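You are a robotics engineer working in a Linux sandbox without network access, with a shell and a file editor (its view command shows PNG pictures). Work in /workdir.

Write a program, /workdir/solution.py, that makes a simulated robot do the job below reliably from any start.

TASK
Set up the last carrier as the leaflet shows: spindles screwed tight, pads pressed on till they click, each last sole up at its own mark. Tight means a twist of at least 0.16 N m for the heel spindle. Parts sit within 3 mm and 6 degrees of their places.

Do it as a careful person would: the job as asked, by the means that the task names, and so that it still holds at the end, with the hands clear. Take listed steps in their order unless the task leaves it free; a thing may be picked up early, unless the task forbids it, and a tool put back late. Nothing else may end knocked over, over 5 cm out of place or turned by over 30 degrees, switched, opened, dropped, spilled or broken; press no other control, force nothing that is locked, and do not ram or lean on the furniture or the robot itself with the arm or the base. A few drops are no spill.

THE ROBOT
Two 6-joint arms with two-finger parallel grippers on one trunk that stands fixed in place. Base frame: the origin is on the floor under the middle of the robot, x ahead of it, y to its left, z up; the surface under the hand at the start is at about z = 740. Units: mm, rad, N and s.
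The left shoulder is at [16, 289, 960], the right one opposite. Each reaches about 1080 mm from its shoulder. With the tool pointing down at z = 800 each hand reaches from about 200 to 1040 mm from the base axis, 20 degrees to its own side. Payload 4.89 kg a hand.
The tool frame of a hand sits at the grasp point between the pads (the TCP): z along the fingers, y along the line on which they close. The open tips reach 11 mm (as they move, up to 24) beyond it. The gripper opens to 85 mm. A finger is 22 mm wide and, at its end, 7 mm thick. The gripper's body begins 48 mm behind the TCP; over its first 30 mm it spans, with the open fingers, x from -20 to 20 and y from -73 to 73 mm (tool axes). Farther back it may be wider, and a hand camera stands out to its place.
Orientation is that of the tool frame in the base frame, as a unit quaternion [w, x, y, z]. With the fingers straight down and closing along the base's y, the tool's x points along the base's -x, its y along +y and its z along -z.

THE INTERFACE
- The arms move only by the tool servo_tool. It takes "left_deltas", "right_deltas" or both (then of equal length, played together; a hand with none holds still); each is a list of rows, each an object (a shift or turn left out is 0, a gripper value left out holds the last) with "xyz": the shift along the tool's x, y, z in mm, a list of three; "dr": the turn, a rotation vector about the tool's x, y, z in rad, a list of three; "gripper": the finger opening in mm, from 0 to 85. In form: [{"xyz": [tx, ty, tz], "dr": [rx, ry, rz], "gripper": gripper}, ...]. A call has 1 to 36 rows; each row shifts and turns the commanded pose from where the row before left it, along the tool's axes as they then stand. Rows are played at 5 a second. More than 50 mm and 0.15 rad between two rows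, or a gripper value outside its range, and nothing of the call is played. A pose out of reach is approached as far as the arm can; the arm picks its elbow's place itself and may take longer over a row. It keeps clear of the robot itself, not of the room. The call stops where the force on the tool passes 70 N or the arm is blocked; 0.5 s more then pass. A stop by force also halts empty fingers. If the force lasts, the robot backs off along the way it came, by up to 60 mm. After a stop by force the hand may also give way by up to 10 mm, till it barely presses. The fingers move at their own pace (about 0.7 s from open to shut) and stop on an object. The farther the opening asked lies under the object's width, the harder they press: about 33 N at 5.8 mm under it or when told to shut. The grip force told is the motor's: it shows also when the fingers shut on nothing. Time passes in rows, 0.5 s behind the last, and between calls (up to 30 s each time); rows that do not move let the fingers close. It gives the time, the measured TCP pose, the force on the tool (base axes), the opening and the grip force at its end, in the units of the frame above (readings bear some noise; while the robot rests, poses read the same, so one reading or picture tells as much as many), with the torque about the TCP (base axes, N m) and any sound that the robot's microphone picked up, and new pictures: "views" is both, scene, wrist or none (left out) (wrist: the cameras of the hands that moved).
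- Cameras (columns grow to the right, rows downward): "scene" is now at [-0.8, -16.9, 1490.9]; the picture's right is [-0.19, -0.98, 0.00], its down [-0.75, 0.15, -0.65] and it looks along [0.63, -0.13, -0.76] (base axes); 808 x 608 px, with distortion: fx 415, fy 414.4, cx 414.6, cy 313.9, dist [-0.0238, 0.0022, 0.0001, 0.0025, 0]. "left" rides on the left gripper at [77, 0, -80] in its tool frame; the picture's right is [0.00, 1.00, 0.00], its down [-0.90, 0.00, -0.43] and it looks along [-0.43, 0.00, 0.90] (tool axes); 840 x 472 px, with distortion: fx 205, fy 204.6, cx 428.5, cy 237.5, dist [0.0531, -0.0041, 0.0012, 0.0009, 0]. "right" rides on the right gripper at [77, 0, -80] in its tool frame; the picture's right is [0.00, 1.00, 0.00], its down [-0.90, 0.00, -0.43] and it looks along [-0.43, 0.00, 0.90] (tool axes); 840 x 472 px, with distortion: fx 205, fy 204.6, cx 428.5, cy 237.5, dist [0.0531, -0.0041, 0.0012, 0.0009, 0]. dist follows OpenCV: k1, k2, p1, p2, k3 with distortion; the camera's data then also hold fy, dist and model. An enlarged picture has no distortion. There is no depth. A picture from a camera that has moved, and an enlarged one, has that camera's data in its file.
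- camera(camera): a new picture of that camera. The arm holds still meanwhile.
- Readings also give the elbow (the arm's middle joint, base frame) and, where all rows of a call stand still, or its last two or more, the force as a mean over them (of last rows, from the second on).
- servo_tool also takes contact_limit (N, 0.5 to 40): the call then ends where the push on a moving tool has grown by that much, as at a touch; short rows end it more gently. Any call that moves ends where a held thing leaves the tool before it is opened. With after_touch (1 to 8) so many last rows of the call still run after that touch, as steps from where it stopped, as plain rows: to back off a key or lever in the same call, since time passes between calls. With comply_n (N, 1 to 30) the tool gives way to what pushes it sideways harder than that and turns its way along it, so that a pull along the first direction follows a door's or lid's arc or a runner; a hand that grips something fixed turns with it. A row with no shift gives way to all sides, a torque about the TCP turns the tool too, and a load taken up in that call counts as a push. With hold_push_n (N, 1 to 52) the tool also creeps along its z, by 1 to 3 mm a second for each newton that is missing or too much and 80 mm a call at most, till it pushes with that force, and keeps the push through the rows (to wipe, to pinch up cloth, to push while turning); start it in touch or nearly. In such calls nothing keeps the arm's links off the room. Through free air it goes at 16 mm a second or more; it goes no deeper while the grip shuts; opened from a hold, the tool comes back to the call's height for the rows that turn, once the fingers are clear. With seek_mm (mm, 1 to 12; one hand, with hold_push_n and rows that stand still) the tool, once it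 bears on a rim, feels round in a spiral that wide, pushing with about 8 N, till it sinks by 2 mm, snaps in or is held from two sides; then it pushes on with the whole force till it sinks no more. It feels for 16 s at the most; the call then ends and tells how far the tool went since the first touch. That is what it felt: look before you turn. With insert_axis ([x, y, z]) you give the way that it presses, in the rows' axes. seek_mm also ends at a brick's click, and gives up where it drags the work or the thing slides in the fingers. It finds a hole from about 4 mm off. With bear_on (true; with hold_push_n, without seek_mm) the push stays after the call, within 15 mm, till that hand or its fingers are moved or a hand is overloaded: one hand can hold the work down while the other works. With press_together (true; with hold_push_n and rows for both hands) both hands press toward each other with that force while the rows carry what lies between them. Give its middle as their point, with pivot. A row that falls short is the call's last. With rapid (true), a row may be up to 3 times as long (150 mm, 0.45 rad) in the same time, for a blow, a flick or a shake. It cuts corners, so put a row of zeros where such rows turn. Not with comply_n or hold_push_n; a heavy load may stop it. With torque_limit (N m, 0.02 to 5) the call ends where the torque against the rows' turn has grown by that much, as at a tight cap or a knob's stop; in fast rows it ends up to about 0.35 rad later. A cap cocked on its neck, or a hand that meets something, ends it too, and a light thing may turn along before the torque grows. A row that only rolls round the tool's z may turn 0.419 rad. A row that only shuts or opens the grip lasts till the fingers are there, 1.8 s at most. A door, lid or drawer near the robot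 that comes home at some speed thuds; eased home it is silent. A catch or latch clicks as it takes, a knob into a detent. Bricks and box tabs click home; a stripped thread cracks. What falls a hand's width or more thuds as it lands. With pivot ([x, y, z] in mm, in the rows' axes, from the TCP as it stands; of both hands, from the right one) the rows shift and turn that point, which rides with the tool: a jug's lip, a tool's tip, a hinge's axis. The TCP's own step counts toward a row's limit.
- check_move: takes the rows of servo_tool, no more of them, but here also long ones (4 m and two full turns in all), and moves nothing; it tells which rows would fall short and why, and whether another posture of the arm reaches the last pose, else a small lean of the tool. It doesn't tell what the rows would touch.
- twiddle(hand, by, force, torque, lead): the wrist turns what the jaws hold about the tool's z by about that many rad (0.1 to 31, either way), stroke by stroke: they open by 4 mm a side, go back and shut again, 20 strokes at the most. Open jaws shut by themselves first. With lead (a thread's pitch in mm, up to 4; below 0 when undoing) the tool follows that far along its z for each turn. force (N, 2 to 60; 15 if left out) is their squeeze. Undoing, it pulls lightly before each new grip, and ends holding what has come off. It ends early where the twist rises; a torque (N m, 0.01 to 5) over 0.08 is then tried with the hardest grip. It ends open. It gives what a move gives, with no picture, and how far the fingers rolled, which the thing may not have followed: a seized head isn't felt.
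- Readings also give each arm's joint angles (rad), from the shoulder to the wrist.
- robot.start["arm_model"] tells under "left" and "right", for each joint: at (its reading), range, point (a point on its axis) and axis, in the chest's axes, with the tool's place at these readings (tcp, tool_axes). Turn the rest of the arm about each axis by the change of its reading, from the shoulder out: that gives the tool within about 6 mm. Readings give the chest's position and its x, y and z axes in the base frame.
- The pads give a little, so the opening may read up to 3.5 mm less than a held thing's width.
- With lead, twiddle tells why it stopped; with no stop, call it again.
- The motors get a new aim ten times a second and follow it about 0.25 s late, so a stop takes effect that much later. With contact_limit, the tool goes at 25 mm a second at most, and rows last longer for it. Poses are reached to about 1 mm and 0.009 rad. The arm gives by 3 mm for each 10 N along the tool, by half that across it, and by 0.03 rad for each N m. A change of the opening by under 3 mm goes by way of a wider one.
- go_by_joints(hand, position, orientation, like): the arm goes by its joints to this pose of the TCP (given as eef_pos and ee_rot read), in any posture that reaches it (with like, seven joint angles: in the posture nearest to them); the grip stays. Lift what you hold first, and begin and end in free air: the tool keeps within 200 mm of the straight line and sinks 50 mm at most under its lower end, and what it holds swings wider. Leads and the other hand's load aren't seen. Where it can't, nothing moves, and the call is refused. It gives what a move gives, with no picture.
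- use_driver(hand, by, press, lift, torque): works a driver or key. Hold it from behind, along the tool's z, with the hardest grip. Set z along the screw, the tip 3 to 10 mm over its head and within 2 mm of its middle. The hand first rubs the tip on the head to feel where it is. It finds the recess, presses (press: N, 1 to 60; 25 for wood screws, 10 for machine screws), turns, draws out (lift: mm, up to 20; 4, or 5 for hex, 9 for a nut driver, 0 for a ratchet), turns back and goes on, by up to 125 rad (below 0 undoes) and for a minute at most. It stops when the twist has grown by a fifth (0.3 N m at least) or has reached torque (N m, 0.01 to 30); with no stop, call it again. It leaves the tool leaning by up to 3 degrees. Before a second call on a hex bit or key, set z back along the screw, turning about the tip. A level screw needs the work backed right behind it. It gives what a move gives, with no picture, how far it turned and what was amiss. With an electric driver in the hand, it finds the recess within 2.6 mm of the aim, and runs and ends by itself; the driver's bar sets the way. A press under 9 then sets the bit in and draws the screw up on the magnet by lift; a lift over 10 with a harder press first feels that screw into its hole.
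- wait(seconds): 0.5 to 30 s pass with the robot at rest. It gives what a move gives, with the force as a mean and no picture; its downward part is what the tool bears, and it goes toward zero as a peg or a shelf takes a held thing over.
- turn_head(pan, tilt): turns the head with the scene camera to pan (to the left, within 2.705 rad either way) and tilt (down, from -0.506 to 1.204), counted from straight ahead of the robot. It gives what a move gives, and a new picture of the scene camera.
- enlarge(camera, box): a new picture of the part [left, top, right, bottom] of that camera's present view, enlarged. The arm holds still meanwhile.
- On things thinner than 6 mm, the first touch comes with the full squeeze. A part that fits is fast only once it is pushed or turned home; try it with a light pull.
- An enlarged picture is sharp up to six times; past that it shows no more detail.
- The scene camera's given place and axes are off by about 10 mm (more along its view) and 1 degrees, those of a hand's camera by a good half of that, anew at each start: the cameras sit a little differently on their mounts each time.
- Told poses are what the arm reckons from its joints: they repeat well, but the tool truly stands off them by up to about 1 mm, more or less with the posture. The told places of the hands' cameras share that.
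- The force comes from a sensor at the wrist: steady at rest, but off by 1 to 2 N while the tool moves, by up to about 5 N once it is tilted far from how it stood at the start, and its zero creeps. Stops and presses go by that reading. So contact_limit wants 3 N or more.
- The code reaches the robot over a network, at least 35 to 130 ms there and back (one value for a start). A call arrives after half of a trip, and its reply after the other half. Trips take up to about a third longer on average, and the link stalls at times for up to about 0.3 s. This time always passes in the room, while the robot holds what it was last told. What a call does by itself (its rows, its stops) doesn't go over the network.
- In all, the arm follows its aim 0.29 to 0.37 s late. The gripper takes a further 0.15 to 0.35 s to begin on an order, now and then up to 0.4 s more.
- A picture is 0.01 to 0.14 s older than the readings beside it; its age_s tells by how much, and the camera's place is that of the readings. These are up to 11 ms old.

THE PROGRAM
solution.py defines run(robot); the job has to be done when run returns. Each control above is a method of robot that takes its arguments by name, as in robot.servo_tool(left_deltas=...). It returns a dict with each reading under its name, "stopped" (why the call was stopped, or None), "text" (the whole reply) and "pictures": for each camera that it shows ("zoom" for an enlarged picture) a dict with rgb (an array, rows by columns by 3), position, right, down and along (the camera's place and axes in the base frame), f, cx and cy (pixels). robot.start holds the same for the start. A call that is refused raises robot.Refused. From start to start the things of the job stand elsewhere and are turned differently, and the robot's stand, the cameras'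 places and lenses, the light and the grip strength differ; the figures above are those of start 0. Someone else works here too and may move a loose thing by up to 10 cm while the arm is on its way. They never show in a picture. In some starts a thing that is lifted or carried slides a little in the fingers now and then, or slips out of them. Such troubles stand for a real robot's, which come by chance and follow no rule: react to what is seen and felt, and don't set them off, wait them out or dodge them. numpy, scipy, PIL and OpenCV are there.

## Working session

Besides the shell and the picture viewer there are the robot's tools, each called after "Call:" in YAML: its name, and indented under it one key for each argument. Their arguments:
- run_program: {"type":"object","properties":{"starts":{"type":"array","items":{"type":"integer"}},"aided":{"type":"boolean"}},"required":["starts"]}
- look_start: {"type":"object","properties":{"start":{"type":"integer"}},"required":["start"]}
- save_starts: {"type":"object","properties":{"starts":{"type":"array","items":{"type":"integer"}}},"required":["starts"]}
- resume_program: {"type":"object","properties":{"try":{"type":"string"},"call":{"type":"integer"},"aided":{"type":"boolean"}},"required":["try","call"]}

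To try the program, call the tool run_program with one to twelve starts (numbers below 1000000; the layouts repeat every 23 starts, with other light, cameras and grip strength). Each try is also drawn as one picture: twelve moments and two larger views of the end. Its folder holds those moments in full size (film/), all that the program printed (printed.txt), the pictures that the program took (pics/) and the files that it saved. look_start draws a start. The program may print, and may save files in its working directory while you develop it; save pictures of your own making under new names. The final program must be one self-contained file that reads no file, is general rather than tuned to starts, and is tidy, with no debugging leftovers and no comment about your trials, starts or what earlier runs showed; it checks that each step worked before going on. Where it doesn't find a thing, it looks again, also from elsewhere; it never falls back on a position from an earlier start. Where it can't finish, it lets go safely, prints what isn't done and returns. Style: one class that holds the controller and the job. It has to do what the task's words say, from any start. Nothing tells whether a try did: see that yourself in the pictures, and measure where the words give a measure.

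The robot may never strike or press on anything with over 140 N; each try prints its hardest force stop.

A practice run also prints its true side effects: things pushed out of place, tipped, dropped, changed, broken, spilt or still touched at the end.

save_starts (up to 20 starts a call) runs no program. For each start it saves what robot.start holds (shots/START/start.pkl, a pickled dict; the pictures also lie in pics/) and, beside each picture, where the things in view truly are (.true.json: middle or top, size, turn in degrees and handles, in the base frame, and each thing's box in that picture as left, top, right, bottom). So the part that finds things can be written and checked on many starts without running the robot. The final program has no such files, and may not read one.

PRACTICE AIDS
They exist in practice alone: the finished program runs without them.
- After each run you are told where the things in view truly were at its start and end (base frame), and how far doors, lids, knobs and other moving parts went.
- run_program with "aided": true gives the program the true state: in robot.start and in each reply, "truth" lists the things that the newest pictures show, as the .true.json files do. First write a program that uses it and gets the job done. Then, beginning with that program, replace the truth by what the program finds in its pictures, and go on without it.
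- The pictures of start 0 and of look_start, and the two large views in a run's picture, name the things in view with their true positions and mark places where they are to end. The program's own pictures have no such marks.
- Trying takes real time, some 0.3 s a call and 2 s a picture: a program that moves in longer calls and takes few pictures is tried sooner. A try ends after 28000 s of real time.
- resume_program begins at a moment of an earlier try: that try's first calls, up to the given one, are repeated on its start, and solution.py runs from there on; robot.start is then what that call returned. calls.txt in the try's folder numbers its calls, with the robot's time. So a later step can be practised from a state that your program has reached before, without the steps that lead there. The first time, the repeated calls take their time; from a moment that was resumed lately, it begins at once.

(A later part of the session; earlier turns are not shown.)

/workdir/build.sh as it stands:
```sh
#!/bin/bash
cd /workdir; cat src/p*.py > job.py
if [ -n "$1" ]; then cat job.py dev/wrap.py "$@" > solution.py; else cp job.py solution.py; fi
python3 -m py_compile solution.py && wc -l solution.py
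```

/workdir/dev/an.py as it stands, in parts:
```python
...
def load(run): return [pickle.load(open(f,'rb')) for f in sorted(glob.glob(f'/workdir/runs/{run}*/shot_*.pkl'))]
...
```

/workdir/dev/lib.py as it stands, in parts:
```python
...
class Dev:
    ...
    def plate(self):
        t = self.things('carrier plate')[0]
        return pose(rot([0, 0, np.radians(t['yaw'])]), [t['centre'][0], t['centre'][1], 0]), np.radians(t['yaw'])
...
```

```bash
cd /workdir && cat > src/p0_head.py <<'E'
"""Sets up the last carrier: spindles, posts, pads, lot tag and lasts, in the leaflet's order.

Lengths are in mm, angles in rad, poses are 4 x 4 matrices. The work frame is the plate as it
was first found: x along the row of marks, y from the spindles to the posts, z up from its top.
"""
import itertools
from types import SimpleNamespace as Record

import cv2
import numpy as np
from scipy.interpolate import CubicSpline, PchipInterpolator
from scipy.ndimage import map_coordinates
from scipy.optimize import least_squares
from scipy.spatial import cKDTree
from scipy.spatial.transform import Rotation

EX, EY, UP = np.eye(3)
HANDS = ('left', 'right')
OTHER = {'left': 'right', 'right': 'left'}
SIDE = {'left': 1, 'right': -1}
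STILL = {'xyz': [0, 0, 0]}

# The right arm; the left one is its mirror image.
ARM_ROOT = np.array([60., -420., 960.])
UPPER_ARM, FOREARM, ARM_OFFSET, WRIST, HAND = 425., 392., 134., 100., 242.
TOOL_AT_ZERO = np.array([[-1., 0, 0], [0, 0, 1], [0, 1, 0]])
JOINT_LOW = np.array([-2.8, -1.5, 0.2, -1.05, 0.3, -3.0])
JOINT_HIGH = np.array([2.8, 1.8, 2.4, 4.6, 2.85, 3.0])

# The carrier.
PLATE_LEVEL = 761.
PLATE_HALF = np.array([205., 107.5])
MAT = -12.
COLUMNS = (-156., -52., 52., 156.)
SPINDLE_ROW, POST_ROW, MARK_ROW = -52.5, 78.5, -90.
HOLES = np.array([[x, y, 0.] for y in (SPINDLE_ROW, POST_ROW) for x in COLUMNS])
SLOT, SLOT_TOP = np.array([0., -100.5, 4.]), 16.
RACK_TOP, HOLDER_TOP = 8., 2.

# Turned parts as (radius, height) over the lower face of their body.
PROFILES = {'spindle': [(14, 0), (14, 28), (5.5, 28), (5.5, 72)],
            'post': [(10, 0), (10, 63), (4, 63), (4, 71)],
            'pad': [(15, 0), (15, 16)]}
TAG_SIZE = (40., 4., 46.)

# Sections of the larger right last, x from heel to toe and z from sole to thimble: x, z of sole
# and crest, y of sole and crest, and the half widths at the shares of the height in LAST_LEVELS.
LAST_LEVELS = np.array([0, .1, .28, .5, .72, .9, 1])
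LAST_SECTIONS = np.array([
    [-114.5, -26.5, -14.4, -1.4, -1.8, 3.8, 5.2, 7.4, 6.3, 2.4, 1.0, 0.3],
    [-112.5, -35.9, -2.8, -1.7, -1.9, 7.5, 9.1, 11.5, 11.1, 8.0, 4.3, 0.3],
    [-107.5, -46.1, 15.4, -1.4, -1.9, 14.1, 17.0, 19.2, 17.8, 12.9, 7.0, 0.3],
    [-98.5, -48.1, 36.5, -0.5, -1.6, 21.7, 24.1, 23.0, 19.0, 14.0, 8.7, 4.7],
    [-84.5, -48.7, 44.9, -0.3, -1.7, 24.7, 27.4, 26.9, 20.7, 14.9, 11.4, 8.5],
    [-66.5, -46.9, 48.6, -0.1, -0.9, 25.8, 28.4, 28.4, 23.2, 16.7, 12.0, 9.6],
    [-48.5, -43.7, 50.2, 0.0, 0.6, 25.8, 28.4, 28.8, 24.2, 18.0, 13.2, 10.0],
    [-30.5, -41.3, 48.9, 0.1, 2.3, 26.3, 29.4, 29.5, 25.0, 18.5, 13.9, 9.8],
    [-12.5, -42.2, 35.8, 0.1, 3.6, 28.1, 31.6, 31.4, 27.6, 19.4, 13.1, 9.5],
    [5.5, -45.1, 16.1, 0.0, 4.3, 32.8, 35.7, 35.9, 31.4, 22.2, 15.2, 9.5],
    [23.5, -48.1, 1.9, -0.1, 4.1, 37.3, 39.5, 40.2, 36.1, 27.2, 18.8, 12.1],
    [41.5, -46.1, -3.2, 0.4, 4.8, 38.6, 41.8, 41.3, 39.0, 32.1, 24.2, 15.8],
    [61.5, -37.1, -3.5, 2.3, 6.4, 37.0, 39.1, 39.0, 37.1, 33.1, 27.4, 20.6],
    [81.5, -24.7, -0.1, 4.5, 8.0, 33.3, 34.7, 34.8, 33.4, 31.2, 28.4, 23.5],
    [99.5, -13.5, 5.1, 6.5, 9.0, 29.4, 30.7, 30.5, 29.5, 27.9, 26.5, 23.7],
    [110.5, -4.3, 6.9, 7.9, 9.5, 27.2, 27.2, 26.7, 25.9, 24.8, 22.9, 20.8],
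    [114.5, 0.2, 3.1, 8.5, 9.7, 19.9, 19.9, 19.9, 19.5, 18.8, 18.0, 17.4]])
LAST_SCALE = {'blue': np.ones(3), 'yellow': np.array([223 / 229, 84 / 85, 1])}
THIMBLE = np.array([-71., 0.6, 49.])


def unit(v):
    return np.asarray(v, float) / np.linalg.norm(v)


def rot(v):
    return cv2.Rodrigues(np.array(v, float))[0]


def rotvec(R):
    return Rotation.from_matrix(R[:3, :3]).as_rotvec()


def pose(R=None, p=(0, 0, 0)):
    T = np.eye(4)
    T[:3, :3] = np.eye(3) if R is None else R
    T[:3, 3] = p
    return T


def twist(x):
    """The pose that shifts by x[:3] and turns by the rotation vector x[3:]."""
    return pose(rot(x[3:6]), x[:3])


def inv(T):
    return pose(T[:3, :3].T, -T[:3, :3].T @ T[:3, 3])


def apply(T, points):
    return np.asarray(points, float) @ T[:3, :3].T + T[:3, 3]


def shifted(T, by):
    return pose(T[:3, :3], T[:3, 3] + by)


def heading(v):
    return np.arctan2(v[1], v[0])


def level(angle):
    return np.array([np.cos(angle), np.sin(angle), 0.])


def downward(p, yaw, lean=0.):
    """A tool pointing down whose camera looks toward yaw; lean tips the fingers that way."""
    return pose(rot(yaw * UP) @ rot((np.pi - lean) * EY), p)


def finger_reach(opening):
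    """How far the finger tips stand beyond the TCP."""
    return np.sqrt(57 ** 2 - max(0, opening / 2 - 5) ** 2) - 32


def hand_boxes(opening):
    """The hand as boxes (low corner, high corner) in the tool frame."""
    g, e = opening / 2, finger_reach(opening)
    finger = np.array([[[-11, g, e - 8], [11, g + 8, e]], [[-12, g, e - 38], [12, g + 15, e - 8]],
                       [[-20, g + 4, -48], [20, g + 36, e - 38]],
                       [[-20, g / 2 + 6, -48], [20, g + 6, e / 2 - 46]]])
    body = [[[-20, -73, -78], [20, 73, -48]], [[-58, -45, -120], [40, 45, -74]],
            [[-50, -50, -300], [50, 50, -120]], [[38, -18, -112], [97, 18, -62]]]
    return np.concatenate([finger, np.sort(finger * [1, -1, 1], axis=1), body])


def corners(boxes):
    picks = np.array(list(itertools.product((0, 1), repeat=3)))
    return np.asarray(boxes, float)[:, picks, [0, 1, 2]].reshape(-1, 3)


def block(half_x, half_y, low, high, step=6.):
    """Points that fill an upright block."""
    spans = ((-half_x, half_x), (-half_y, half_y), (low, high))
    axes = [np.linspace(a, b, int((b - a) / step) + 2) for a, b in spans]
    return np.stack(np.meshgrid(*axes), -1).reshape(-1, 3)


def lathe(profile, step=5.):
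    """Rings of points on a turned part."""
    around = np.linspace(0, 2 * np.pi, 48, endpoint=False)
    rings = np.concatenate([np.linspace(a, b, int(np.hypot(b[0] - a[0], b[1] - a[1]) / step) + 2)
                            for a, b in zip(profile, profile[1:])])
    r, z = rings.T[..., None]
    return np.stack([r * np.cos(around), r * np.sin(around), z + 0 * around], -1)


def last_rings(scale):
    """Rings of points on a last, from heel to toe."""
    count, levels = len(LAST_SECTIONS), len(LAST_LEVELS)
    along = np.linspace(0, count - 1, 4 * count - 3)
    x = PchipInterpolator(np.arange(count), LAST_SECTIONS[:, 0])(along)[:, None]
    table = CubicSpline(np.arange(count), LAST_SECTIONS[:, 1:], bc_type='natural')(along)
    spread = CubicSpline(np.arange(levels), np.eye(levels), bc_type='natural')(np.arange(2 * levels - 1) / 2)
    share = spread @ LAST_LEVELS
    z = table[:, :1] + (table[:, 1:2] - table[:, :1]) * share
    y = table[:, 2:3] + (table[:, 3:4] - table[:, 2:3]) * share
    one, two = (np.stack([x + 0 * z, y + s * table[:, 4:] @ spread.T, z], -1) for s in (1, -1))
    crest = np.linspace(one[:, -1], two[:, -1], 5, axis=1)[:, 1:-1]
    sole = np.linspace(two[:, 0], one[:, 0], 10, axis=1)[:, 1:-1]
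    return np.concatenate([one, crest, two[:, ::-1], sole], 1) * scale


def project(view, points):
    local = apply(inv(view.pose), points)
    return view.centre + view.f * local[..., :2] / np.maximum(local[..., 2:], 1.)


def on_plane(view, pixels, z):
    """Where the rays through these pixels meet the height z."""
    flat = (np.asarray(pixels, float) - view.centre) / view.f
    rays = np.concatenate([flat, np.ones_like(flat[..., :1])], -1) @ view.pose[:3, :3].T
    return view.pose[:3, 3] + rays * (z - view.pose[2, 3]) / np.minimum(rays[..., 2:], -1e-3)


def sample(image, pixels):
    """The image at a grid of pixels; NaN outside it."""
    pixels = np.clip(pixels, -10, 9999).astype(np.float32)
    return cv2.remap(image, pixels[..., 0], pixels[..., 1], cv2.INTER_LINEAR, borderValue=(np.nan,) * 3)


def grid(low, high, step, z=0.):
    x, y = np.meshgrid(np.arange(low[0], high[0] + 1e-6, step), np.arange(low[1], high[1] + 1e-6, step))
    return np.stack([x, y, np.full_like(x, z, float)], -1)


def blobs(mask, least=1):
    """The connected parts of a mask, the largest first."""
    count, labels, stats, centres = cv2.connectedComponentsWithStats(mask.astype(np.uint8))
    found = [Record(index=i, labels=labels, area=stats[i, 4], box=stats[i, :4], centre=centres[i])
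             for i in range(1, count) if stats[i, 4] >= least]
    return sorted(found, key=lambda blob: -blob.area)


E
cat > src/p1_motion.py <<'E'
class LastCarrierJob:
    """The controller of both arms and the job."""

    def __init__(self, robot):
        self.robot = robot
        self.state = dict(robot.start)
        self.lenses = dict(robot.start['pictures'])
        self.frame = {name: pose(p=PLATE_LEVEL * UP) for name in self.lenses}
        self.mount = {hand: inv(self.frame[hand] @ self.tcp(hand)) @ self.told_pose(self.lenses[hand])
                      for hand in HANDS}
        self.mount_error = {name: np.eye(4) for name in self.lenses}
        self.gains = {name: np.ones(3, np.float32) for name in self.lenses}
        self.load = {hand: None for hand in HANDS}
        self.plate = None
        self.parts = []
        self.fixtures = []
        self.views = []

    # ---------------------------------------------------------------- readings and kinematics

    def call(self, control, **arguments):
        reply = getattr(self.robot, control)(**arguments)
        self.state.update(reply)
        return reply

    def tcp(self, hand):
        w, x, y, z = self.state[hand + '_ee_rot']
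        told = pose(Rotation.from_quat([x, y, z, w]).as_matrix(), self.state[hand + '_eef_pos'])
        return inv(self.frame[hand]) @ told

    def opening(self, hand):
        return self.state[hand + '_opening']

    def root(self, hand):
        return apply(inv(self.frame[hand]), ARM_ROOT * [1, -SIDE[hand], 1])

    def joints(self, hand, T, margin=0.):
        """The joint angles of a tool pose, or None unless they are within range by the margin."""
        mirror = np.diag([1., -SIDE[hand], 1, 1])
        T = mirror @ self.frame[hand] @ T @ mirror
        x, y, z = T[:3, 3] - HAND * T[:3, 2] - ARM_ROOT
        radius = np.hypot(x, y)
        if radius < ARM_OFFSET + 10:
            return None
        swing = np.arctan2(y, x) - np.arcsin(ARM_OFFSET / radius)
        R = rot(-swing * UP) @ T[:3, :3] @ TOOL_AT_ZERO.T
        pitch = np.arctan2(-R[0, 1], -R[2, 1])
        out, rise = np.sqrt(radius ** 2 - ARM_OFFSET ** 2) - WRIST * np.cos(pitch), z + WRIST * np.sin(pitch)
        bend = (out ** 2 + rise ** 2 - UPPER_ARM ** 2 - FOREARM ** 2) / (2 * UPPER_ARM * FOREARM)
        if abs(bend) > 1:
            return None
        elbow = np.arccos(bend)
        shoulder = np.arctan2(out, rise) - np.arctan2(FOREARM * np.sin(elbow), UPPER_ARM + FOREARM * bend)
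        q = np.array([swing, shoulder, elbow, (shoulder + elbow - pitch + 1.3) % (2 * np.pi) - 1.3,
                      np.arccos(np.clip(R[1, 1], -1, 1)), np.arctan2(-R[1, 0], R[1, 2])])
        return q if (q > JOINT_LOW + margin).all() and (q < JOINT_HIGH - margin).all() else None

    def arm(self, hand, q):
        """The tool pose at these joint angles, and the arm as a chain of points."""
        pitch, swing = q[1] + q[2] - q[3], rot(q[0] * UP)
        R = swing @ rot(pitch * EY) @ rot(-q[4] * EX) @ rot(q[5] * EY) @ TOOL_AT_ZERO
        elbow = UPPER_ARM * rot(q[1] * EY)[:, 2]
        wrist = elbow + FOREARM * rot((q[1] + q[2]) * EY)[:, 2]
        aside = ARM_OFFSET * EY
        chain = np.array([aside, elbow + aside, elbow, wrist, wrist + aside,
                          wrist + aside + WRIST * rot(pitch * EY)[:, 0]]) @ swing.T + ARM_ROOT
        mirror = np.diag([1., -SIDE[hand], 1, 1])
        into = inv(self.frame[hand]) @ mirror
        tool = into @ pose(R, chain[-1] + HAND * R[:, 2]) @ mirror
        chain = np.vstack([apply(into, chain), apply(tool, -110 * UP)])
        return tool, np.linspace(chain[:-1], chain[1:], 8).reshape(-1, 3)

    def present_joints(self, hand):
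        return np.delete(self.state[hand + '_joint angles'], 2) * self.joint_signs(hand)

    @staticmethod
    def joint_signs(hand):
        return np.ones(6)

    def reachable(self, hand, *poses, margin=0.02):
        return all(self.joints(hand, T, margin) is not None for T in poses)

    # ---------------------------------------------------------------- clearance

    def obstacles(self, *without):
        """Points on everything known to stand on the bench."""
        if self.plate is None:
            return np.zeros((0, 3))
        loose = [apply(part.pose, part.rings.reshape(-1, 3)[::3]) for part in self.parts
                 if not any(part is other for other in without + tuple(self.load.values()))]
        rim = block(*PLATE_HALF, 0, 0, 10)
        rim = rim[(np.abs(rim[:, :2]) > PLATE_HALF - 1).any(1)]
        slot = block(25, 7, 0, SLOT_TOP) + SLOT * [1, 1, 0]
        leaflet = block(220, 0, 0, 260, 18)
        leaflet[:, 1] = 180 + 0.3 * leaflet[:, 2]
        return np.concatenate(loose + self.fixtures + [apply(self.plate, rim), apply(self.plate, slot), leaflet])

    def clearance(self, poses, boxes, points):
        """The least distance between boxes that ride with the tool and the points; 30 at the most."""
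        least, tips = 30., corners(boxes)
        for T in poses:
            hull = apply(T, tips)
            near = points[((points > hull.min(0) - least) & (points < hull.max(0) + least)).all(1)]
            if len(near):
                local = apply(inv(T), near)[:, None]
                outside = np.maximum(boxes[:, 0] - local, local - boxes[:, 1])
                gaps = np.linalg.norm(outside.clip(0), axis=2) + outside.max(2).clip(None, 0)
                least = min(least, gaps.min())
        return least

    def headroom(self, T, boxes):
        """How far the boxes' lowest corner is above the mat or the plate."""
        hull = apply(T, corners(boxes))
        over_plate = (np.abs(apply(inv(self.plate), hull)[:, :2]) < PLATE_HALF + 2).all(1)
        return (hull[:, 2] - np.where(over_plate, 0, MAT)).min()

    def swept_boxes(self, hand, opening):
        boxes = hand_boxes(opening)
        if self.load[hand] is None:
            return boxes
        pieces = np.array_split(apply(self.load[hand].in_hand, self.load[hand].rings), 4)
        return np.concatenate([boxes, [[piece.min((0, 1)), piece.max((0, 1))] for piece in pieces]])

    # ---------------------------------------------------------------- motion

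    def servo(self, hand, rows, **limits):
        """Plays rows, as many calls as it takes, up to the first stop."""
        for first in range(0, len(rows), 36):
            reply = self.call('servo_tool', **{hand + '_deltas': rows[first:first + 36]}, **limits)
            if reply['stopped']:
                break
        return reply

    @staticmethod
    def rows(poses, step, turn):
        """Rows along straight lines through the poses."""
        rows = []
        for A, B in zip(poses, poses[1:]):
            shift, spin = B[:3, 3] - A[:3, 3], rotvec(inv(A) @ B)
            count = max(1, int(np.ceil(max(np.linalg.norm(shift) / step, np.linalg.norm(spin) / turn))))
            for i in range(count):
                axes = A[:3, :3] @ rot(spin * i / count)
                rows.append({'xyz': (shift @ axes / count).tolist(), 'dr': (spin / count).tolist()})
        return rows

    def move(self, hand, *poses, step=45., turn=0.14, grip=None):
        """Goes through free air along straight lines, and comes to rest."""
        rows = self.rows((self.tcp(hand),) + poses, step, turn) + [STILL, STILL]
        if grip is not None:
            rows[0]['gripper'] = grip
        reply = self.servo(hand, rows)
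        if reply['stopped']:
            raise RuntimeError(f'the {hand} arm was stopped: {reply["stopped"]}')
        if np.linalg.norm(self.tcp(hand)[:3, 3] - poses[-1][:3, 3]) > 12:
            raise RuntimeError(f'the {hand} arm did not get to its goal')

    def feel(self, hand, goal, force, step=5.):
        """Goes straight toward the goal and tells whether a touch ended the way."""
        reply = self.servo(hand, self.rows((self.tcp(hand), goal), step, 0.05), contact_limit=force)
        if reply['stopped'] and 'as much as was asked' not in reply['stopped']:
            raise RuntimeError(f'the {hand} arm was stopped: {reply["stopped"]}')
        return bool(reply['stopped'])

    def fingers(self, hand, opening):
        self.servo(hand, [{'gripper': float(np.clip(opening, 0, 85))}, STILL])
        return self.opening(hand)

    def raised(self, hand, T, height):
        """The pose lifted to that height, drawn toward the shoulder as far as the reach needs."""
        T = shifted(T, max(0, height - T[2, 3]) * UP)
        inward = unit((self.root(hand) - T[:3, 3]) * [1, 1, 0])
        for pull in range(0, 200, 10):
            if self.reachable(hand, shifted(T, pull * inward), margin=0):
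                return shifted(T, pull * inward)
        return None

    def swing(self, hand, A, B, step, turn):
        """Poses on the way from A to B along which every joint turns evenly."""
        start, end = self.joints(hand, A, -0.05), self.joints(hand, B, -0.05)
        dense = [self.arm(hand, q)[0] for q in np.linspace(start, end, 81)]
        cost = np.cumsum([0] + [max(np.linalg.norm(b[:3, 3] - a[:3, 3]) / step,
                                    np.linalg.norm(rotvec(inv(a) @ b)) / turn) + 1e-6
                                for a, b in zip(dense, dense[1:])])
        shares = np.interp(np.linspace(0, cost[-1], int(cost[-1] * 1.05) + 2), cost, np.linspace(0, 1, 81))
        return dense, [self.arm(hand, start + (end - start) * share)[0] for share in shares[1:]]

    def travel(self, hand, goal, grip=None, step=45., turn=0.14):
        """Takes the hand to a pose in free air, as low as the things on the bench allow."""
        start, points = self.tcp(hand), self.obstacles()
        boxes = self.swept_boxes(hand, max(self.opening(hand), grip or 0))
        wanted = min(15, self.clearance([start, goal], boxes, points) - 1)
        if not self.reachable(hand, goal, margin=-0.05):
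            raise RuntimeError(f'the {hand} arm cannot reach its goal')
        for height in min(start[2, 3], goal[2, 3]) + np.arange(0, 400, 25):
            A, B = self.raised(hand, start, height), self.raised(hand, goal, height)
            if A is None or B is None:
                continue
            dense, way = self.swing(hand, A, B, step, turn)
            if self.plate is None or (min(self.headroom(T, boxes) for T in dense) >= wanted
                                      and self.clearance(dense, boxes, points) >= wanted):
                ends = [[] if np.allclose(T, end, atol=0.5) else [T] for T, end in ((A, start), (goal, B))]
                return self.move(hand, *ends[0], *way, *ends[1], step=step, turn=turn, grip=grip)
        raise RuntimeError(f'no free way for the {hand} arm')

    def parking_pose(self, hand):
        return inv(self.frame[hand]) @ downward([380, 600 * SIDE[hand], 1120], 0.4 * SIDE[hand])

    def park(self, hand):
        goal = self.parking_pose(hand)
        if np.linalg.norm(self.tcp(hand)[:3, 3] - goal[:3, 3]) > 10:
            self.travel(hand, goal)

E
cat > src/p2_vision.py <<'E'
    # ---------------------------------------------------------------- pictures

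    @staticmethod
    def told_pose(picture):
        u, _, v = np.linalg.svd(np.array([picture['right'], picture['down'], picture['along']]).T)
        return pose(u @ v, picture['position'])

    def camera_pose(self, camera):
        if camera == 'scene':
            return inv(self.frame[camera]) @ self.told_pose(self.lenses[camera]) @ self.mount_error[camera]
        return self.tcp(camera) @ self.mount[camera] @ self.mount_error[camera]

    def look(self, camera, point=None, span=None):
        """An enlarged picture that spans so many mm around the point, or the whole view."""
        lens = self.lenses[camera]
        size = np.array(lens['rgb'].shape[1::-1], float)
        middle, half = size / 2, size / 2 - 1
        if point is not None:
            local = apply(inv(self.camera_pose(camera)), point)
            local[2] = max(local[2], 0.4 * np.linalg.norm(local))
            flat = local[:2] / local[2]
            bulge = 1 + lens['dist'][0] * (flat @ flat) + lens['dist'][1] * (flat @ flat) ** 2
            half = half * np.clip(lens['f'] * span / local[2] / size[0], 1 / 6, 1)
            middle = np.clip(lens['f'] * flat * bulge + [lens['cx'], lens['cy']], half, size - half)
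        box = [int(round(edge)) for edge in np.r_[middle - half, middle + half]]
        picture = self.call('enlarge', camera=camera, box=box)['pictures']['zoom']
        view = Record(camera=camera, told=self.told_pose(picture), f=picture['f'], raw=picture['rgb'],
                      centre=np.array([picture['cx'], picture['cy']]),
                      hands={hand: (self.frame[hand] @ self.tcp(hand), self.opening(hand)) for hand in HANDS})
        return self.develop(view)

    def develop(self, view):
        """Gives a view its pose and its colours by the camera's present calibration."""
        view.pose = inv(self.frame[view.camera]) @ view.told @ self.mount_error[view.camera]
        view.rgb = cv2.GaussianBlur(view.raw.astype(np.float32), (0, 0), 0.7) * self.gains[view.camera]
        return view

    # ---------------------------------------------------------------- the plate

    @staticmethod
    def dark_spots(view, low, high, step):
        """Round dark spots of about a hole's size on the plate's level."""
        ground = grid(low, high, step)
        grey = sample(view.rgb.max(2), project(view, ground))
        unseen = cv2.dilate(np.isnan(grey).astype(np.uint8), np.ones((5, 5))) > 0
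        grey = np.nan_to_num(grey)
        around = cv2.morphologyEx(grey, cv2.MORPH_CLOSE, np.ones((int(20 / step) | 1,) * 2, np.uint8))
        spots = []
        for blob in blobs(grey < 0.72 * around, 35 / step ** 2):
            x, y, w, h = blob.box
            if max(w, h) * step < 19 and blob.area > 0.6 * w * h and not unseen[y:y + h, x:x + w].any():
                spots.append([*(low[:2] + blob.centre * step), 0])
        return np.array(spots).reshape(-1, 3)

    def find_holes(self, view):
        """Matches the plate's pattern of holes; gives the plate's pose and (hole, pixel) pairs."""
        height, width = view.rgb.shape[:2]
        seen = on_plane(view, grid((0, 0), (width, height), 20)[..., :2].reshape(-1, 2), 0)
        low, high = (np.clip(end, view.pose[:3, 3] - 1200, view.pose[:3, 3] + 1200)
                     for end in (seen.min(0), seen.max(0)))
        spots = self.dark_spots(view, low, high, 1.)
        found, pattern = spots @ [1, 1j, 0], HOLES @ [1, 1j, 0]
        marks = (np.array(COLUMNS)[:, None] + [-21, 0, 21] + 1j * (MARK_ROW + np.array([0, 11.5, 0]))).ravel()
        best = None
        for (a, b), first in itertools.product(itertools.permutations(found, 2), (0, 1, 2, 4, 5, 6)):
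            factor = (b - a) / (pattern[first + 1] - pattern[first])
            if not 0.85 < abs(factor) < 1.15:
                continue
            gaps = np.abs((a + factor * (pattern - pattern[first]))[:, None] - found)
            hits = np.flatnonzero(gaps.min(1) < 7)
            if len(hits) < 5:
                continue
            nearest = gaps.argmin(1)[hits]
            factor, origin = np.polyfit(pattern[hits], found[nearest], 1)
            at = origin + factor * marks
            colour = sample(view.rgb, project(view, np.c_[at.real, at.imag, 0 * at.real])[None])[0]
            vivid = np.sum(np.nan_to_num(np.ptp(colour, axis=1) / (colour.max(1) + 1)) > 0.35)
            score = len(hits) + vivid / 2 - np.abs(origin + factor * pattern[hits] - found[nearest]).mean()
            if vivid >= 4 and (best is None or score > best.score):
                eye = view.pose[:3, 3]
                centre = eye + ([origin.real, origin.imag, 0] - eye) / abs(factor)
                best = Record(score=score, plate=pose(rot(np.angle(factor) * UP), centre),
                              pairs=list(zip(HOLES[hits], project(view, spots[nearest]))))
        return best

    def plate_views(self):
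        """Views in which to look for the plate, the cheapest first."""
        pan, tilt = self.state['head pan, tilt']
        for hand in HANDS:
            self.move(hand, shifted(self.tcp(hand), max(10, 360 - self.tcp(hand)[2, 3]) * UP))
            self.park(hand)
        for turn in (0, 0.5, -0.5, 1.1, -1.1):
            if turn:
                self.lenses['scene'] = self.call('turn_head', pan=pan + turn, tilt=tilt)['pictures']['scene']
            eye = self.camera_pose('scene')
            yield self.look('scene', apply(eye, 1000 * UP), 1300)
            if not turn:
                yield from (self.look(hand) for hand in HANDS)

    def find_plate(self):
        match = next(filter(None, map(self.find_holes, self.plate_views())), None)
        if match is None:
            raise RuntimeError('the carrier plate was not found')
        self.frame = {name: frame @ match.plate for name, frame in self.frame.items()}
        self.plate = np.eye(4)

    def calibrate(self, hand):
        """Fits this hand's camera mount and its arm's reckoning of the plate to views of the holes."""
        toward = -self.root(hand) * [1, 1, 0]
        distance, ahead = np.linalg.norm(toward), heading(toward)
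        spot = -unit(toward) * max(40, distance - 780)
        sights, views = [], []
        for back, height, yaw, lean in ((0, 210, 1.5, 0), (80, 250, 0, 0.5), (0, 210, -1.5, 0), (0, 230, -2.6, -0.3),
                                        (60, 280, 0.7, 0.2), (60, 280, -0.7, 0.2)):
            if len(views) == 4:
                break
            self.travel(hand, downward(spot - back * unit(toward) + height * UP, ahead + yaw, lean))
            view = self.look(hand, 10 * EY, 720)
            match = self.find_holes(view)
            if match:
                views.append(view)
                sights += [(view, hole, pixel) for hole, pixel in match.pairs]
        if len(views) < 3:
            raise RuntimeError(f'the {hand} camera does not see the plate')

        def plate_of(x):
            return pose(rot(x[9] * UP), x[6:9])

        def misfit(x, height):
            errors = [project(Record(pose=view.pose @ twist(x), f=view.f, centre=view.centre),
                              apply(plate_of(x), hole)) - pixel for view, hole, pixel in sights]
            return np.r_[np.ravel(errors), x[:3] / 30, x[3:6] * 15, 0 if height is None else 5 * (x[8] - height)]

        x = least_squares(misfit, np.zeros(10), args=(None,), loss='soft_l1', f_scale=0.5).x
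        x = least_squares(misfit, x, args=(self.touch_plate(hand, plate_of(x)),), loss='soft_l1', f_scale=0.5).x
        self.frame[hand] = self.frame[hand] @ plate_of(x)
        self.mount_error[hand] = twist(x)
        self.balance(hand, views)
        self.views += [self.develop(view) for view in views]

    def touch_plate(self, hand, plate):
        """The height at which the shut fingers touch the bare plate."""
        ahead = heading(-self.root(hand))
        for lean in (0, 0.2, 0.4, 0.6, 0.8):
            spots = sorted(([x, 10, 0] for x in (-104, 0, 104, 170, -170)),
                           key=lambda p: np.linalg.norm(p - self.root(hand)))
            T = downward(apply(plate, spots[0]), ahead, lean)
            T = shifted(T, (plate[2, 3] - apply(T, corners(hand_boxes(0)[:1]))[:, 2].min()) * UP)
            if self.reachable(hand, shifted(T, 100 * UP), margin=0.15):
                self.travel(hand, shifted(T, 100 * UP), grip=8)
                self.move(hand, shifted(T, 20 * UP), step=30)
                if not self.feel(hand, shifted(T, -15 * UP), 4, step=3):
                    raise RuntimeError('the plate is not where it was seen')
                height = apply(self.tcp(hand), corners(hand_boxes(8)[:1]))[:, 2].min()
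                self.move(hand, shifted(T, 100 * UP))
                return height
        return None

    def balance(self, camera, views):
        """Takes the camera's colour cast from the bare metal of the plate."""
        metal = grid((-190, -35), (190, 60), 10)
        colours = np.concatenate([sample(view.raw.astype(np.float32), project(self.develop(view), metal))
                                  for view in views]).reshape(-1, 3)
        colours = colours[(colours.max(1) < 245) & (colours.min(1) > 50)]
        if len(colours) > 50:
            self.gains[camera] = np.median(colours.mean(1, keepdims=True) / colours, 0).astype(np.float32)

E
cat > src/p9_end.py <<'E'

def run(robot):
    LastCarrierJob(robot).work()
E
cat > dev/wrap.py <<'E'


import pickle, time, traceback
np.set_printoptions(precision=2, suppress=True, linewidth=170)
class Dev(LastCarrierJob):
    count = 0
    def log(self, *a):
        with open('log.txt', 'a') as f: print(f"{self.state['clock']:7.1f}", *a, file=f)
    def call(self, control, **kw):
        r = super().call(control, **kw); Dev.count += 1
        if r.get('truth'): self.truth = r['truth']
        if control == 'servo_tool':
            h = 'left' if 'left_deltas' in kw else 'right'; T = self.tcp(h)
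            extra = [l[:110] for l in r['text'].split('\n') if not l.startswith(('left', 'right', 'chest', 'head', 'clock', 'truth'))]
            import sys; who = [f.name for f in traceback.extract_stack()[:-1] if f.name not in ('servo', 'call')][-3:]
            self.log(Dev.count, '/'.join(who), h[0], len(kw[h + '_deltas']), {k: v for k, v in kw.items() if 'deltas' not in k} or '', T[:3, 3], 'F', (np.array(r.get(h + '_mean force', r[h + '_contact_force'])) @ self.frame[h][:3, :3]).round(1), 'Mz', r[h + '_moment'][2], 'w', r[h + '_opening'], r[h + '_gripper_force'], *extra)
        return r
    def look(self, camera, point=None, span=None):
        v = super().look(camera, point, span); who = '/'.join([f.name for f in traceback.extract_stack()[:-1]][-2:])
        d = {k: x for k, x in vars(v).items() if k != 'rgb'}; d['raw'] = cv2.imencode('.jpg', v.raw, [1, 97])[1]; d.update(who=who, point=point, gains=self.gains[camera], truth=getattr(self, 'truth', None), frame=self.frame[camera])
        pickle.dump(d, open(f'view_{Dev.count:04d}.pkl', 'wb')); self.log(Dev.count, 'look', camera, who); v.n = Dev.count
        return v
    def save(self, name):
        d = {k: v for k, v in vars(self).items() if k not in ('robot', 'state')}
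        d['views'] = [Record(**{k: x for k, x in vars(v).items() if k in ('camera', 'told', 'f', 'raw', 'centre', 'hands', 'n')}) for v in self.views]
        pickle.dump((Dev.count, d), open(f'state_{name}.pkl', 'wb')); self.log('SAVED', name, 'at call', Dev.count)
    def restore(self, path):
        Dev.count, d = pickle.load(open(path, 'rb')); vars(self).update(d)
        for v in self.views: self.develop(v)
E
cat > dev/d1.py <<'E'
def run(robot):
    j = Dev(robot); t = time.time()
    for h in HANDS: print(h, j.joints(h, j.tcp(h), -0.1), j.state[h + '_joint angles'])
    j.find_plate(); print(j.frame['left'][:3, 3], np.degrees(heading(j.frame['left'][:, 0])))
    for h in HANDS:
        j.calibrate(h); print(h, j.frame[h][:3, 3], np.degrees(heading(j.frame[h][:, 0])), j.mount_error[h][:3, 3], rotvec(j.mount_error[h]) * 1000, j.gains[h])
        for x in (-330, -110, 110, 330):
            for y, yaw in ((-170, 0), (-60, 0.4)):
                T = j.raised(h, downward([x, y - 40, 0], np.pi / 2 + yaw, 0), 260)
                if T is not None and x * SIDE[h] < 0 and (y < -100 or abs(x) > 200): j.travel(h, T); j.views.append(j.look(h, [x, y, 0], 640))
        j.park(h)
    j.look('scene', [0, -60, 0], 1200); j.save('survey'); print(time.time() - t)
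E
./build.sh dev/d1.py && cat > dev/t0.py <<'E'
import sys, pickle; sys.path.insert(0,'/workdir')
from job import *
class R: start=pickle.load(open('/workdir/shots/7/start.pkl','rb'))
j=LastCarrierJob(R)
for h in HANDS:
    q=j.joints(h,j.tcp(h),-0.1); print(q,j.state[h+'_joint angles']); print(np.abs(j.arm(h,q)[0]-j.tcp(h)).max(), j.mount[h].round(2))
print(R.start['pictures']['left'].keys())
E
python3 dev/t0.py
```

```text
626 solution.py
[-1.54368997  0.05268765  1.79062814  1.84331579  1.57079633 -1.54368997] [-1.543, 0.052, 0.0, 1.791, 1.843, 1.571, -1.543]
2.842170943040401e-14 [[  0.    -0.9   -0.43  76.8 ]
 [  1.     0.     0.    -0.1 ]
 [ -0.    -0.43   0.9  -79.9 ]
 [  0.     0.     0.     1.  ]]
[0.54819911 0.4296302  1.26688434 1.69926377 1.5701317  0.54820002] [0.548, 0.429, 0.0, 1.265, 1.698, 1.571, 0.548]
6.394884621840902e-14 [[  0.    -0.9   -0.43  77.34]
 [  1.     0.    -0.     0.26]
 [  0.    -0.43   0.9  -78.75]
 [  0.     0.     0.     1.  ]]
dict_keys(['position', 'right', 'down', 'along', 'f', 'cx', 'cy', 'fy', 'dist', 'model', 'age_s', 'rgb'])
```

```bash
cd /workdir && python3 - <<'E'
import re
s=open('src/p1_motion.py').read()
a=s.index('    def present_joints'); b=s.index('    def reachable')
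open('src/p1_motion.py','w').write(s[:a]+s[b:])
E
./build.sh dev/d1.py
```

```text
619 solution.py
```

Call:
run_program:
  starts: [0,3,7,9]
  aided: true

```text
start 0: the program crashed; ended at 38 s after 16 calls; force stops 0; side effects: none; picture: runs/011_start0/film.png
truly, at the start (base frame, mm): carrier plate middle [760.0, -146.0, 763.0], turned -134.0 degrees; toe post middle [448.0, -204.0, 799.0], turned -134.0 degrees; left-foot yellow last middle [960.0, 51.0, 779.0], turned -52.0 degrees; toe post middle [406.0, -247.0, 799.0], turned -134.0 degrees; right-foot yellow last middle [476.0, -442.0, 779.0], turned -37.0 degrees; toe post middle [364.0, -290.0, 799.0], turned -134.0 degrees; left-foot blue last middle [1050.0, 144.0, 779.0], turned -52.0 degrees; toe post middle [322.0, -333.0, 799.0], turned -134.0 degrees; right-foot blue last middle [567.0, -349.0, 779.0], turned -37.0 degrees; lot tag middle [630.0, -18.0, 774.0], turned -134.0 degrees; heel spindle middle [938.0, 296.0, 800.0], turned -134.0 degrees; toe pad middle [760.0, 144.0, 757.0], turned 146.0 degrees; heel spindle middle [896.0, 253.0, 800.0], turned -134.0 degrees; toe pad middle [699.0, 83.0, 757.0], turned -12.0 degrees; heel spindle middle [854.0, 210.0, 800.0], turned -134.0 degrees; toe pad middle [488.0, -103.0, 754.0], turned -82.0 degrees
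truly, at the end (base frame, mm): carrier plate middle [760.0, -146.0, 763.0], turned -134.0 degrees; toe post middle [448.0, -204.0, 799.0], turned -134.0 degrees; left-foot yellow last middle [960.0, 51.0, 779.0], turned -52.0 degrees; toe post middle [406.0, -247.0, 799.0], turned -134.0 degrees; right-foot yellow last middle [476.0, -442.0, 779.0], turned -37.0 degrees; toe post middle [364.0, -290.0, 799.0], turned -134.0 degrees; left-foot blue last middle [1050.0, 144.0, 779.0], turned -52.0 degrees; toe post middle [322.0, -333.0, 799.0], turned -134.0 degrees; right-foot blue last middle [567.0, -349.0, 779.0], turned -37.0 degrees; lot tag middle [630.0, -18.0, 774.0], turned -134.0 degrees; heel spindle middle [938.0, 296.0, 800.0], turned -134.0 degrees; toe pad middle [760.0, 144.0, 757.0], turned 146.0 degrees; heel spindle middle [896.0, 253.0, 800.0], turned -134.0 degrees; toe pad middle [699.0, 83.0, 757.0], turned -12.0 degrees; heel spindle middle [854.0, 210.0, 800.0], turned -134.0 degrees; toe pad middle [488.0, -103.0, 754.0], turned -82.0 degrees
left [0.32 0.22 1.7  1.92 1.57 0.32] [0.323, 0.22, 0.0, 1.703, 1.922, 1.571, 0.325]
right [-0.14  0.05  1.77  1.82  1.57 -0.14] [-0.14, 0.051, 0.0, 1.773, 1.824, 1.571, -0.14]
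[ 755.39 -137.28  751.8 ] -134.28974316576716
Traceback (most recent call last):
  File "solution.py", line 613, in run
    j.calibrate(h); print(h, j.frame[h][:3, 3], np.degrees(heading(j.frame[h][:, 0])), j.mount_error[h][:3, 3], rotvec(j.mount_error[h]) * 1000, j.gains[h])
    ~~~~~~~~~~~^^^
  File "solution.py", line 543, in calibrate
    x = least_squares(misfit, x, args=(self.touch_plate(hand, plate_of(x)),), loss='soft_l1', f_scale=0.5).x
                                       ~~~~~~~~~~~~~~~~^^^^^^^^^^^^^^^^^^^
  File "solution.py", line 561, in touch_plate
    raise RuntimeError('the plate is not where it was seen')
RuntimeError: the plate is not where it was seen

start 3: the program ran to its end; ended at 88 s after 44 calls; force stops 0; side effects: none; picture: runs/011_start3/film.png
truly, at the start (base frame, mm): carrier plate middle [832.0, -68.0, 763.0], turned -135.0 degrees; toe post middle [519.0, -123.0, 799.0], turned -135.0 degrees; left-foot yellow last middle [1033.0, 127.0, 779.0], turned -53.0 degrees; toe post middle [477.0, -166.0, 799.0], turned -135.0 degrees; right-foot yellow last middle [545.0, -362.0, 779.0], turned -37.0 degrees; toe post middle [434.0, -208.0, 799.0], turned -135.0 degrees; left-foot blue last middle [1125.0, 218.0, 779.0], turned -53.0 degrees; toe post middle [392.0, -250.0, 799.0], turned -135.0 degrees; right-foot blue last middle [637.0, -269.0, 779.0], turned -37.0 degrees; lot tag middle [703.0, 61.0, 774.0], turned -135.0 degrees; heel spindle middle [1014.0, 372.0, 800.0], turned -135.0 degrees; toe pad middle [868.0, 189.0, 757.0], turned -20.0 degrees; heel spindle middle [972.0, 329.0, 800.0], turned -135.0 degrees; toe pad middle [728.0, 114.0, 757.0], turned -30.0 degrees; heel spindle middle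 [929.0, 287.0, 800.0], turned -135.0 degrees; toe pad middle [663.0, 22.0, 757.0], turned 76.0 degrees
truly, at the end (base frame, mm): carrier plate middle [832.0, -68.0, 763.0], turned -135.0 degrees; toe post middle [519.0, -123.0, 799.0], turned -135.0 degrees; left-foot yellow last middle [1033.0, 127.0, 779.0], turned -53.0 degrees; toe post middle [477.0, -166.0, 799.0], turned -135.0 degrees; right-foot yellow last middle [545.0, -362.0, 779.0], turned -37.0 degrees; toe post middle [434.0, -208.0, 799.0], turned -135.0 degrees; left-foot blue last middle [1125.0, 218.0, 779.0], turned -53.0 degrees; toe post middle [392.0, -250.0, 799.0], turned -135.0 degrees; right-foot blue last middle [637.0, -269.0, 779.0], turned -37.0 degrees; lot tag middle [703.0, 61.0, 774.0], turned -135.0 degrees; heel spindle middle [1014.0, 372.0, 800.0], turned -135.0 degrees; toe pad middle [868.0, 189.0, 757.0], turned -20.0 degrees; heel spindle middle [972.0, 329.0, 800.0], turned -135.0 degrees; toe pad middle [728.0, 114.0, 757.0], turned -30.0 degrees; heel spindle middle [929.0, 287.0, 800.0], turned -135.0 degrees; toe pad middle [663.0, 22.0, 757.0], turned 76.0 degrees
left [ 0.14 -0.    1.83  1.82  1.57  0.14] [0.138, -0.003, 0.0, 1.827, 1.824, 1.569, 0.138]
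right [-0.12  0.13  1.75  1.88  1.57 -0.12] [-0.119, 0.133, 0.0, 1.751, 1.883, 1.571, -0.119]
[824.94 -57.15 766.92] -135.20685158007194
left [832.27 -68.32 762.33] -133.580739931256 [-1.36 -2.92  5.27] [ -7.68  14.25 -21.12] [0.99 1.   1.01]
right [832.48 -69.89 762.37] -134.99752933279632 [ 1.77 -4.35 -3.67] [ 3.27  4.79 -8.85] [1.   1.01 0.99]
92.98100924491882

start 7: the program crashed; ended at 14 s after 7 calls; force stops 0; side effects: none; picture: runs/011_start7/film.png
truly, at the start (base frame, mm): carrier plate middle [486.0, 490.0, 763.0], turned -90.0 degrees; toe post middle [304.0, 230.0, 799.0], turned -90.0 degrees; left-foot yellow last middle [491.0, 770.0, 779.0], turned -8.0 degrees; toe post middle [304.0, 170.0, 799.0], turned -90.0 degrees; right-foot yellow last middle [491.0, 80.0, 779.0], turned 8.0 degrees; toe post middle [304.0, 110.0, 799.0], turned -90.0 degrees; left-foot blue last middle [491.0, 900.0, 779.0], turned -8.0 degrees; toe post middle [304.0, 50.0, 799.0], turned -90.0 degrees; right-foot blue last middle [491.0, 210.0, 779.0], turned 8.0 degrees; lot tag middle [304.0, 490.0, 774.0], turned -90.0 degrees; heel spindle middle [304.0, 930.0, 800.0], turned -90.0 degrees; toe pad middle [290.0, 649.0, 757.0], turned -64.0 degrees; heel spindle middle [304.0, 870.0, 800.0], turned -90.0 degrees; toe pad middle [285.0, 597.0, 757.0], turned 175.0 degrees; heel spindle middle [304.0, 810.0, 800.0], turned -90.0 degrees; toe pad middle [289.0, 353.0, 757.0], turned -36.0 degrees
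truly, at the end (base frame, mm): carrier plate middle [486.0, 490.0, 763.0], turned -90.0 degrees; toe post middle [304.0, 230.0, 799.0], turned -90.0 degrees; left-foot yellow last middle [491.0, 770.0, 779.0], turned -8.0 degrees; toe post middle [304.0, 170.0, 799.0], turned -90.0 degrees; right-foot yellow last middle [491.0, 80.0, 779.0], turned 8.0 degrees; toe post middle [304.0, 110.0, 799.0], turned -90.0 degrees; left-foot blue last middle [491.0, 900.0, 779.0], turned -8.0 degrees; toe post middle [304.0, 50.0, 799.0], turned -90.0 degrees; right-foot blue last middle [491.0, 210.0, 779.0], turned 8.0 degrees; lot tag middle [304.0, 490.0, 774.0], turned -90.0 degrees; heel spindle middle [304.0, 930.0, 800.0], turned -90.0 degrees; toe pad middle [290.0, 649.0, 757.0], turned -64.0 degrees; heel spindle middle [304.0, 870.0, 800.0], turned -90.0 degrees; toe pad middle [285.0, 597.0, 757.0], turned 175.0 degrees; heel spindle middle [304.0, 810.0, 800.0], turned -90.0 degrees; toe pad middle [289.0, 353.0, 757.0], turned -36.0 degrees
left [-1.54  0.05  1.79  1.84  1.57 -1.54] [-1.543, 0.052, 0.0, 1.791, 1.843, 1.571, -1.543]
right [0.55 0.43 1.27 1.7  1.57 0.55] [0.548, 0.429, 0.0, 1.265, 1.698, 1.571, 0.548]
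[475.41 502.61 758.89] -88.60921133862291
Traceback (most recent call last):
  File "solution.py", line 613, in run
    j.calibrate(h); print(h, j.frame[h][:3, 3], np.degrees(heading(j.frame[h][:, 0])), j.mount_error[h][:3, 3], rotvec(j.mount_error[h]) * 1000, j.gains[h])
    ~~~~~~~~~~~^^^
  File "solution.py", line 525, in calibrate
    self.travel(hand, downward(spot - back * unit(toward) + height * UP, ahead + yaw, lean))
    ~~~~~~~~~~~^^^^^^^^^^^^^^^^^^^^^^^^^^^^^^^^^^^^^^^^^^^^^^^^^^^^^^^^^^^^^^^^^^^^^^^^^^^^^
  File "solution.py", line 389, in travel
    raise RuntimeError(f'the {hand} arm cannot reach its goal')
RuntimeError: the left arm cannot reach its goal

start 9: the program crashed; ended at 33 s after 15 calls; force stops 1, the hardest at 70 N; side effects: carrier plate is still touched; picture: runs/011_start9/film.png
truly, at the start (base frame, mm): carrier plate middle [726.0, -104.0, 763.0], turned -135.0 degrees; toe post middle [413.0, -158.0, 799.0], turned -135.0 degrees; left-foot yellow last middle [927.0, 91.0, 779.0], turned -53.0 degrees; toe post middle [370.0, -201.0, 799.0], turned -135.0 degrees; right-foot yellow last middle [439.0, -397.0, 779.0], turned -37.0 degrees; toe post middle [328.0, -243.0, 799.0], turned -135.0 degrees; left-foot blue last middle [1019.0, 183.0, 779.0], turned -53.0 degrees; toe post middle [286.0, -286.0, 799.0], turned -135.0 degrees; right-foot blue last middle [531.0, -305.0, 779.0], turned -37.0 degrees; lot tag middle [597.0, 25.0, 774.0], turned -135.0 degrees; heel spindle middle [908.0, 336.0, 800.0], turned -135.0 degrees; toe pad middle [724.0, 153.0, 757.0], turned -135.0 degrees; heel spindle middle [866.0, 294.0, 800.0], turned -135.0 degrees; toe pad middle [581.0, 70.0, 754.0], turned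 107.0 degrees; heel spindle middle [823.0, 252.0, 800.0], turned -135.0 degrees; toe pad middle [561.0, -68.0, 757.0], turned 106.0 degrees
truly, at the end (base frame, mm): carrier plate middle [726.0, -104.0, 763.0], turned -135.0 degrees; toe post middle [413.0, -158.0, 799.0], turned -135.0 degrees; left-foot yellow last middle [927.0, 91.0, 779.0], turned -53.0 degrees; toe post middle [370.0, -201.0, 799.0], turned -135.0 degrees; right-foot yellow last middle [439.0, -397.0, 779.0], turned -37.0 degrees; toe post middle [328.0, -243.0, 799.0], turned -135.0 degrees; left-foot blue last middle [1019.0, 183.0, 779.0], turned -53.0 degrees; toe post middle [286.0, -286.0, 799.0], turned -135.0 degrees; right-foot blue last middle [531.0, -305.0, 779.0], turned -37.0 degrees; lot tag middle [597.0, 25.0, 774.0], turned -135.0 degrees; heel spindle middle [908.0, 336.0, 800.0], turned -135.0 degrees; toe pad middle [724.0, 153.0, 757.0], turned -135.0 degrees; heel spindle middle [866.0, 294.0, 800.0], turned -135.0 degrees; toe pad middle [581.0, 70.0, 754.0], turned 107.0 degrees; heel spindle middle [823.0, 252.0, 800.0], turned -135.0 degrees; toe pad middle [561.0, -68.0, 757.0], turned 106.0 degrees
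left [0.14 0.23 1.67 1.9  1.57 0.14] [0.141, 0.232, 0.0, 1.669, 1.901, 1.571, 0.141]
right [-0.09  0.29  1.51  1.8   1.57 -0.09] [-0.091, 0.293, 0.0, 1.504, 1.798, 1.571, -0.089]
[ 723.49 -100.71  767.7 ] -134.66026824153698
Traceback (most recent call last):
  File "solution.py", line 613, in run
    j.calibrate(h); print(h, j.frame[h][:3, 3], np.degrees(heading(j.frame[h][:, 0])), j.mount_error[h][:3, 3], rotvec(j.mount_error[h]) * 1000, j.gains[h])
    ~~~~~~~~~~~^^^
  File "solution.py", line 543, in calibrate
    x = least_squares(misfit, x, args=(self.touch_plate(hand, plate_of(x)),), loss='soft_l1', f_scale=0.5).x
                                       ~~~~~~~~~~~~~~~~^^^^^^^^^^^^^^^^^^^
  File "solution.py", line 559, in touch_plate
    self.move(hand, shifted(T, 20 * UP), step=30)
    ~~~~~~~~~^^^^^^^^^^^^^^^^^^^^^^^^^^^^^^^^^^^^
  File "solution.py", line 349, in move
    raise RuntimeError(f'the {hand} arm was stopped: {reply["stopped"]}')
RuntimeError: the left arm was stopped: stopped in row 4 (left hand): the force on the tool passed its limit at 70 N (the readings are from after the stop); the commanded pose is now the measured one
```

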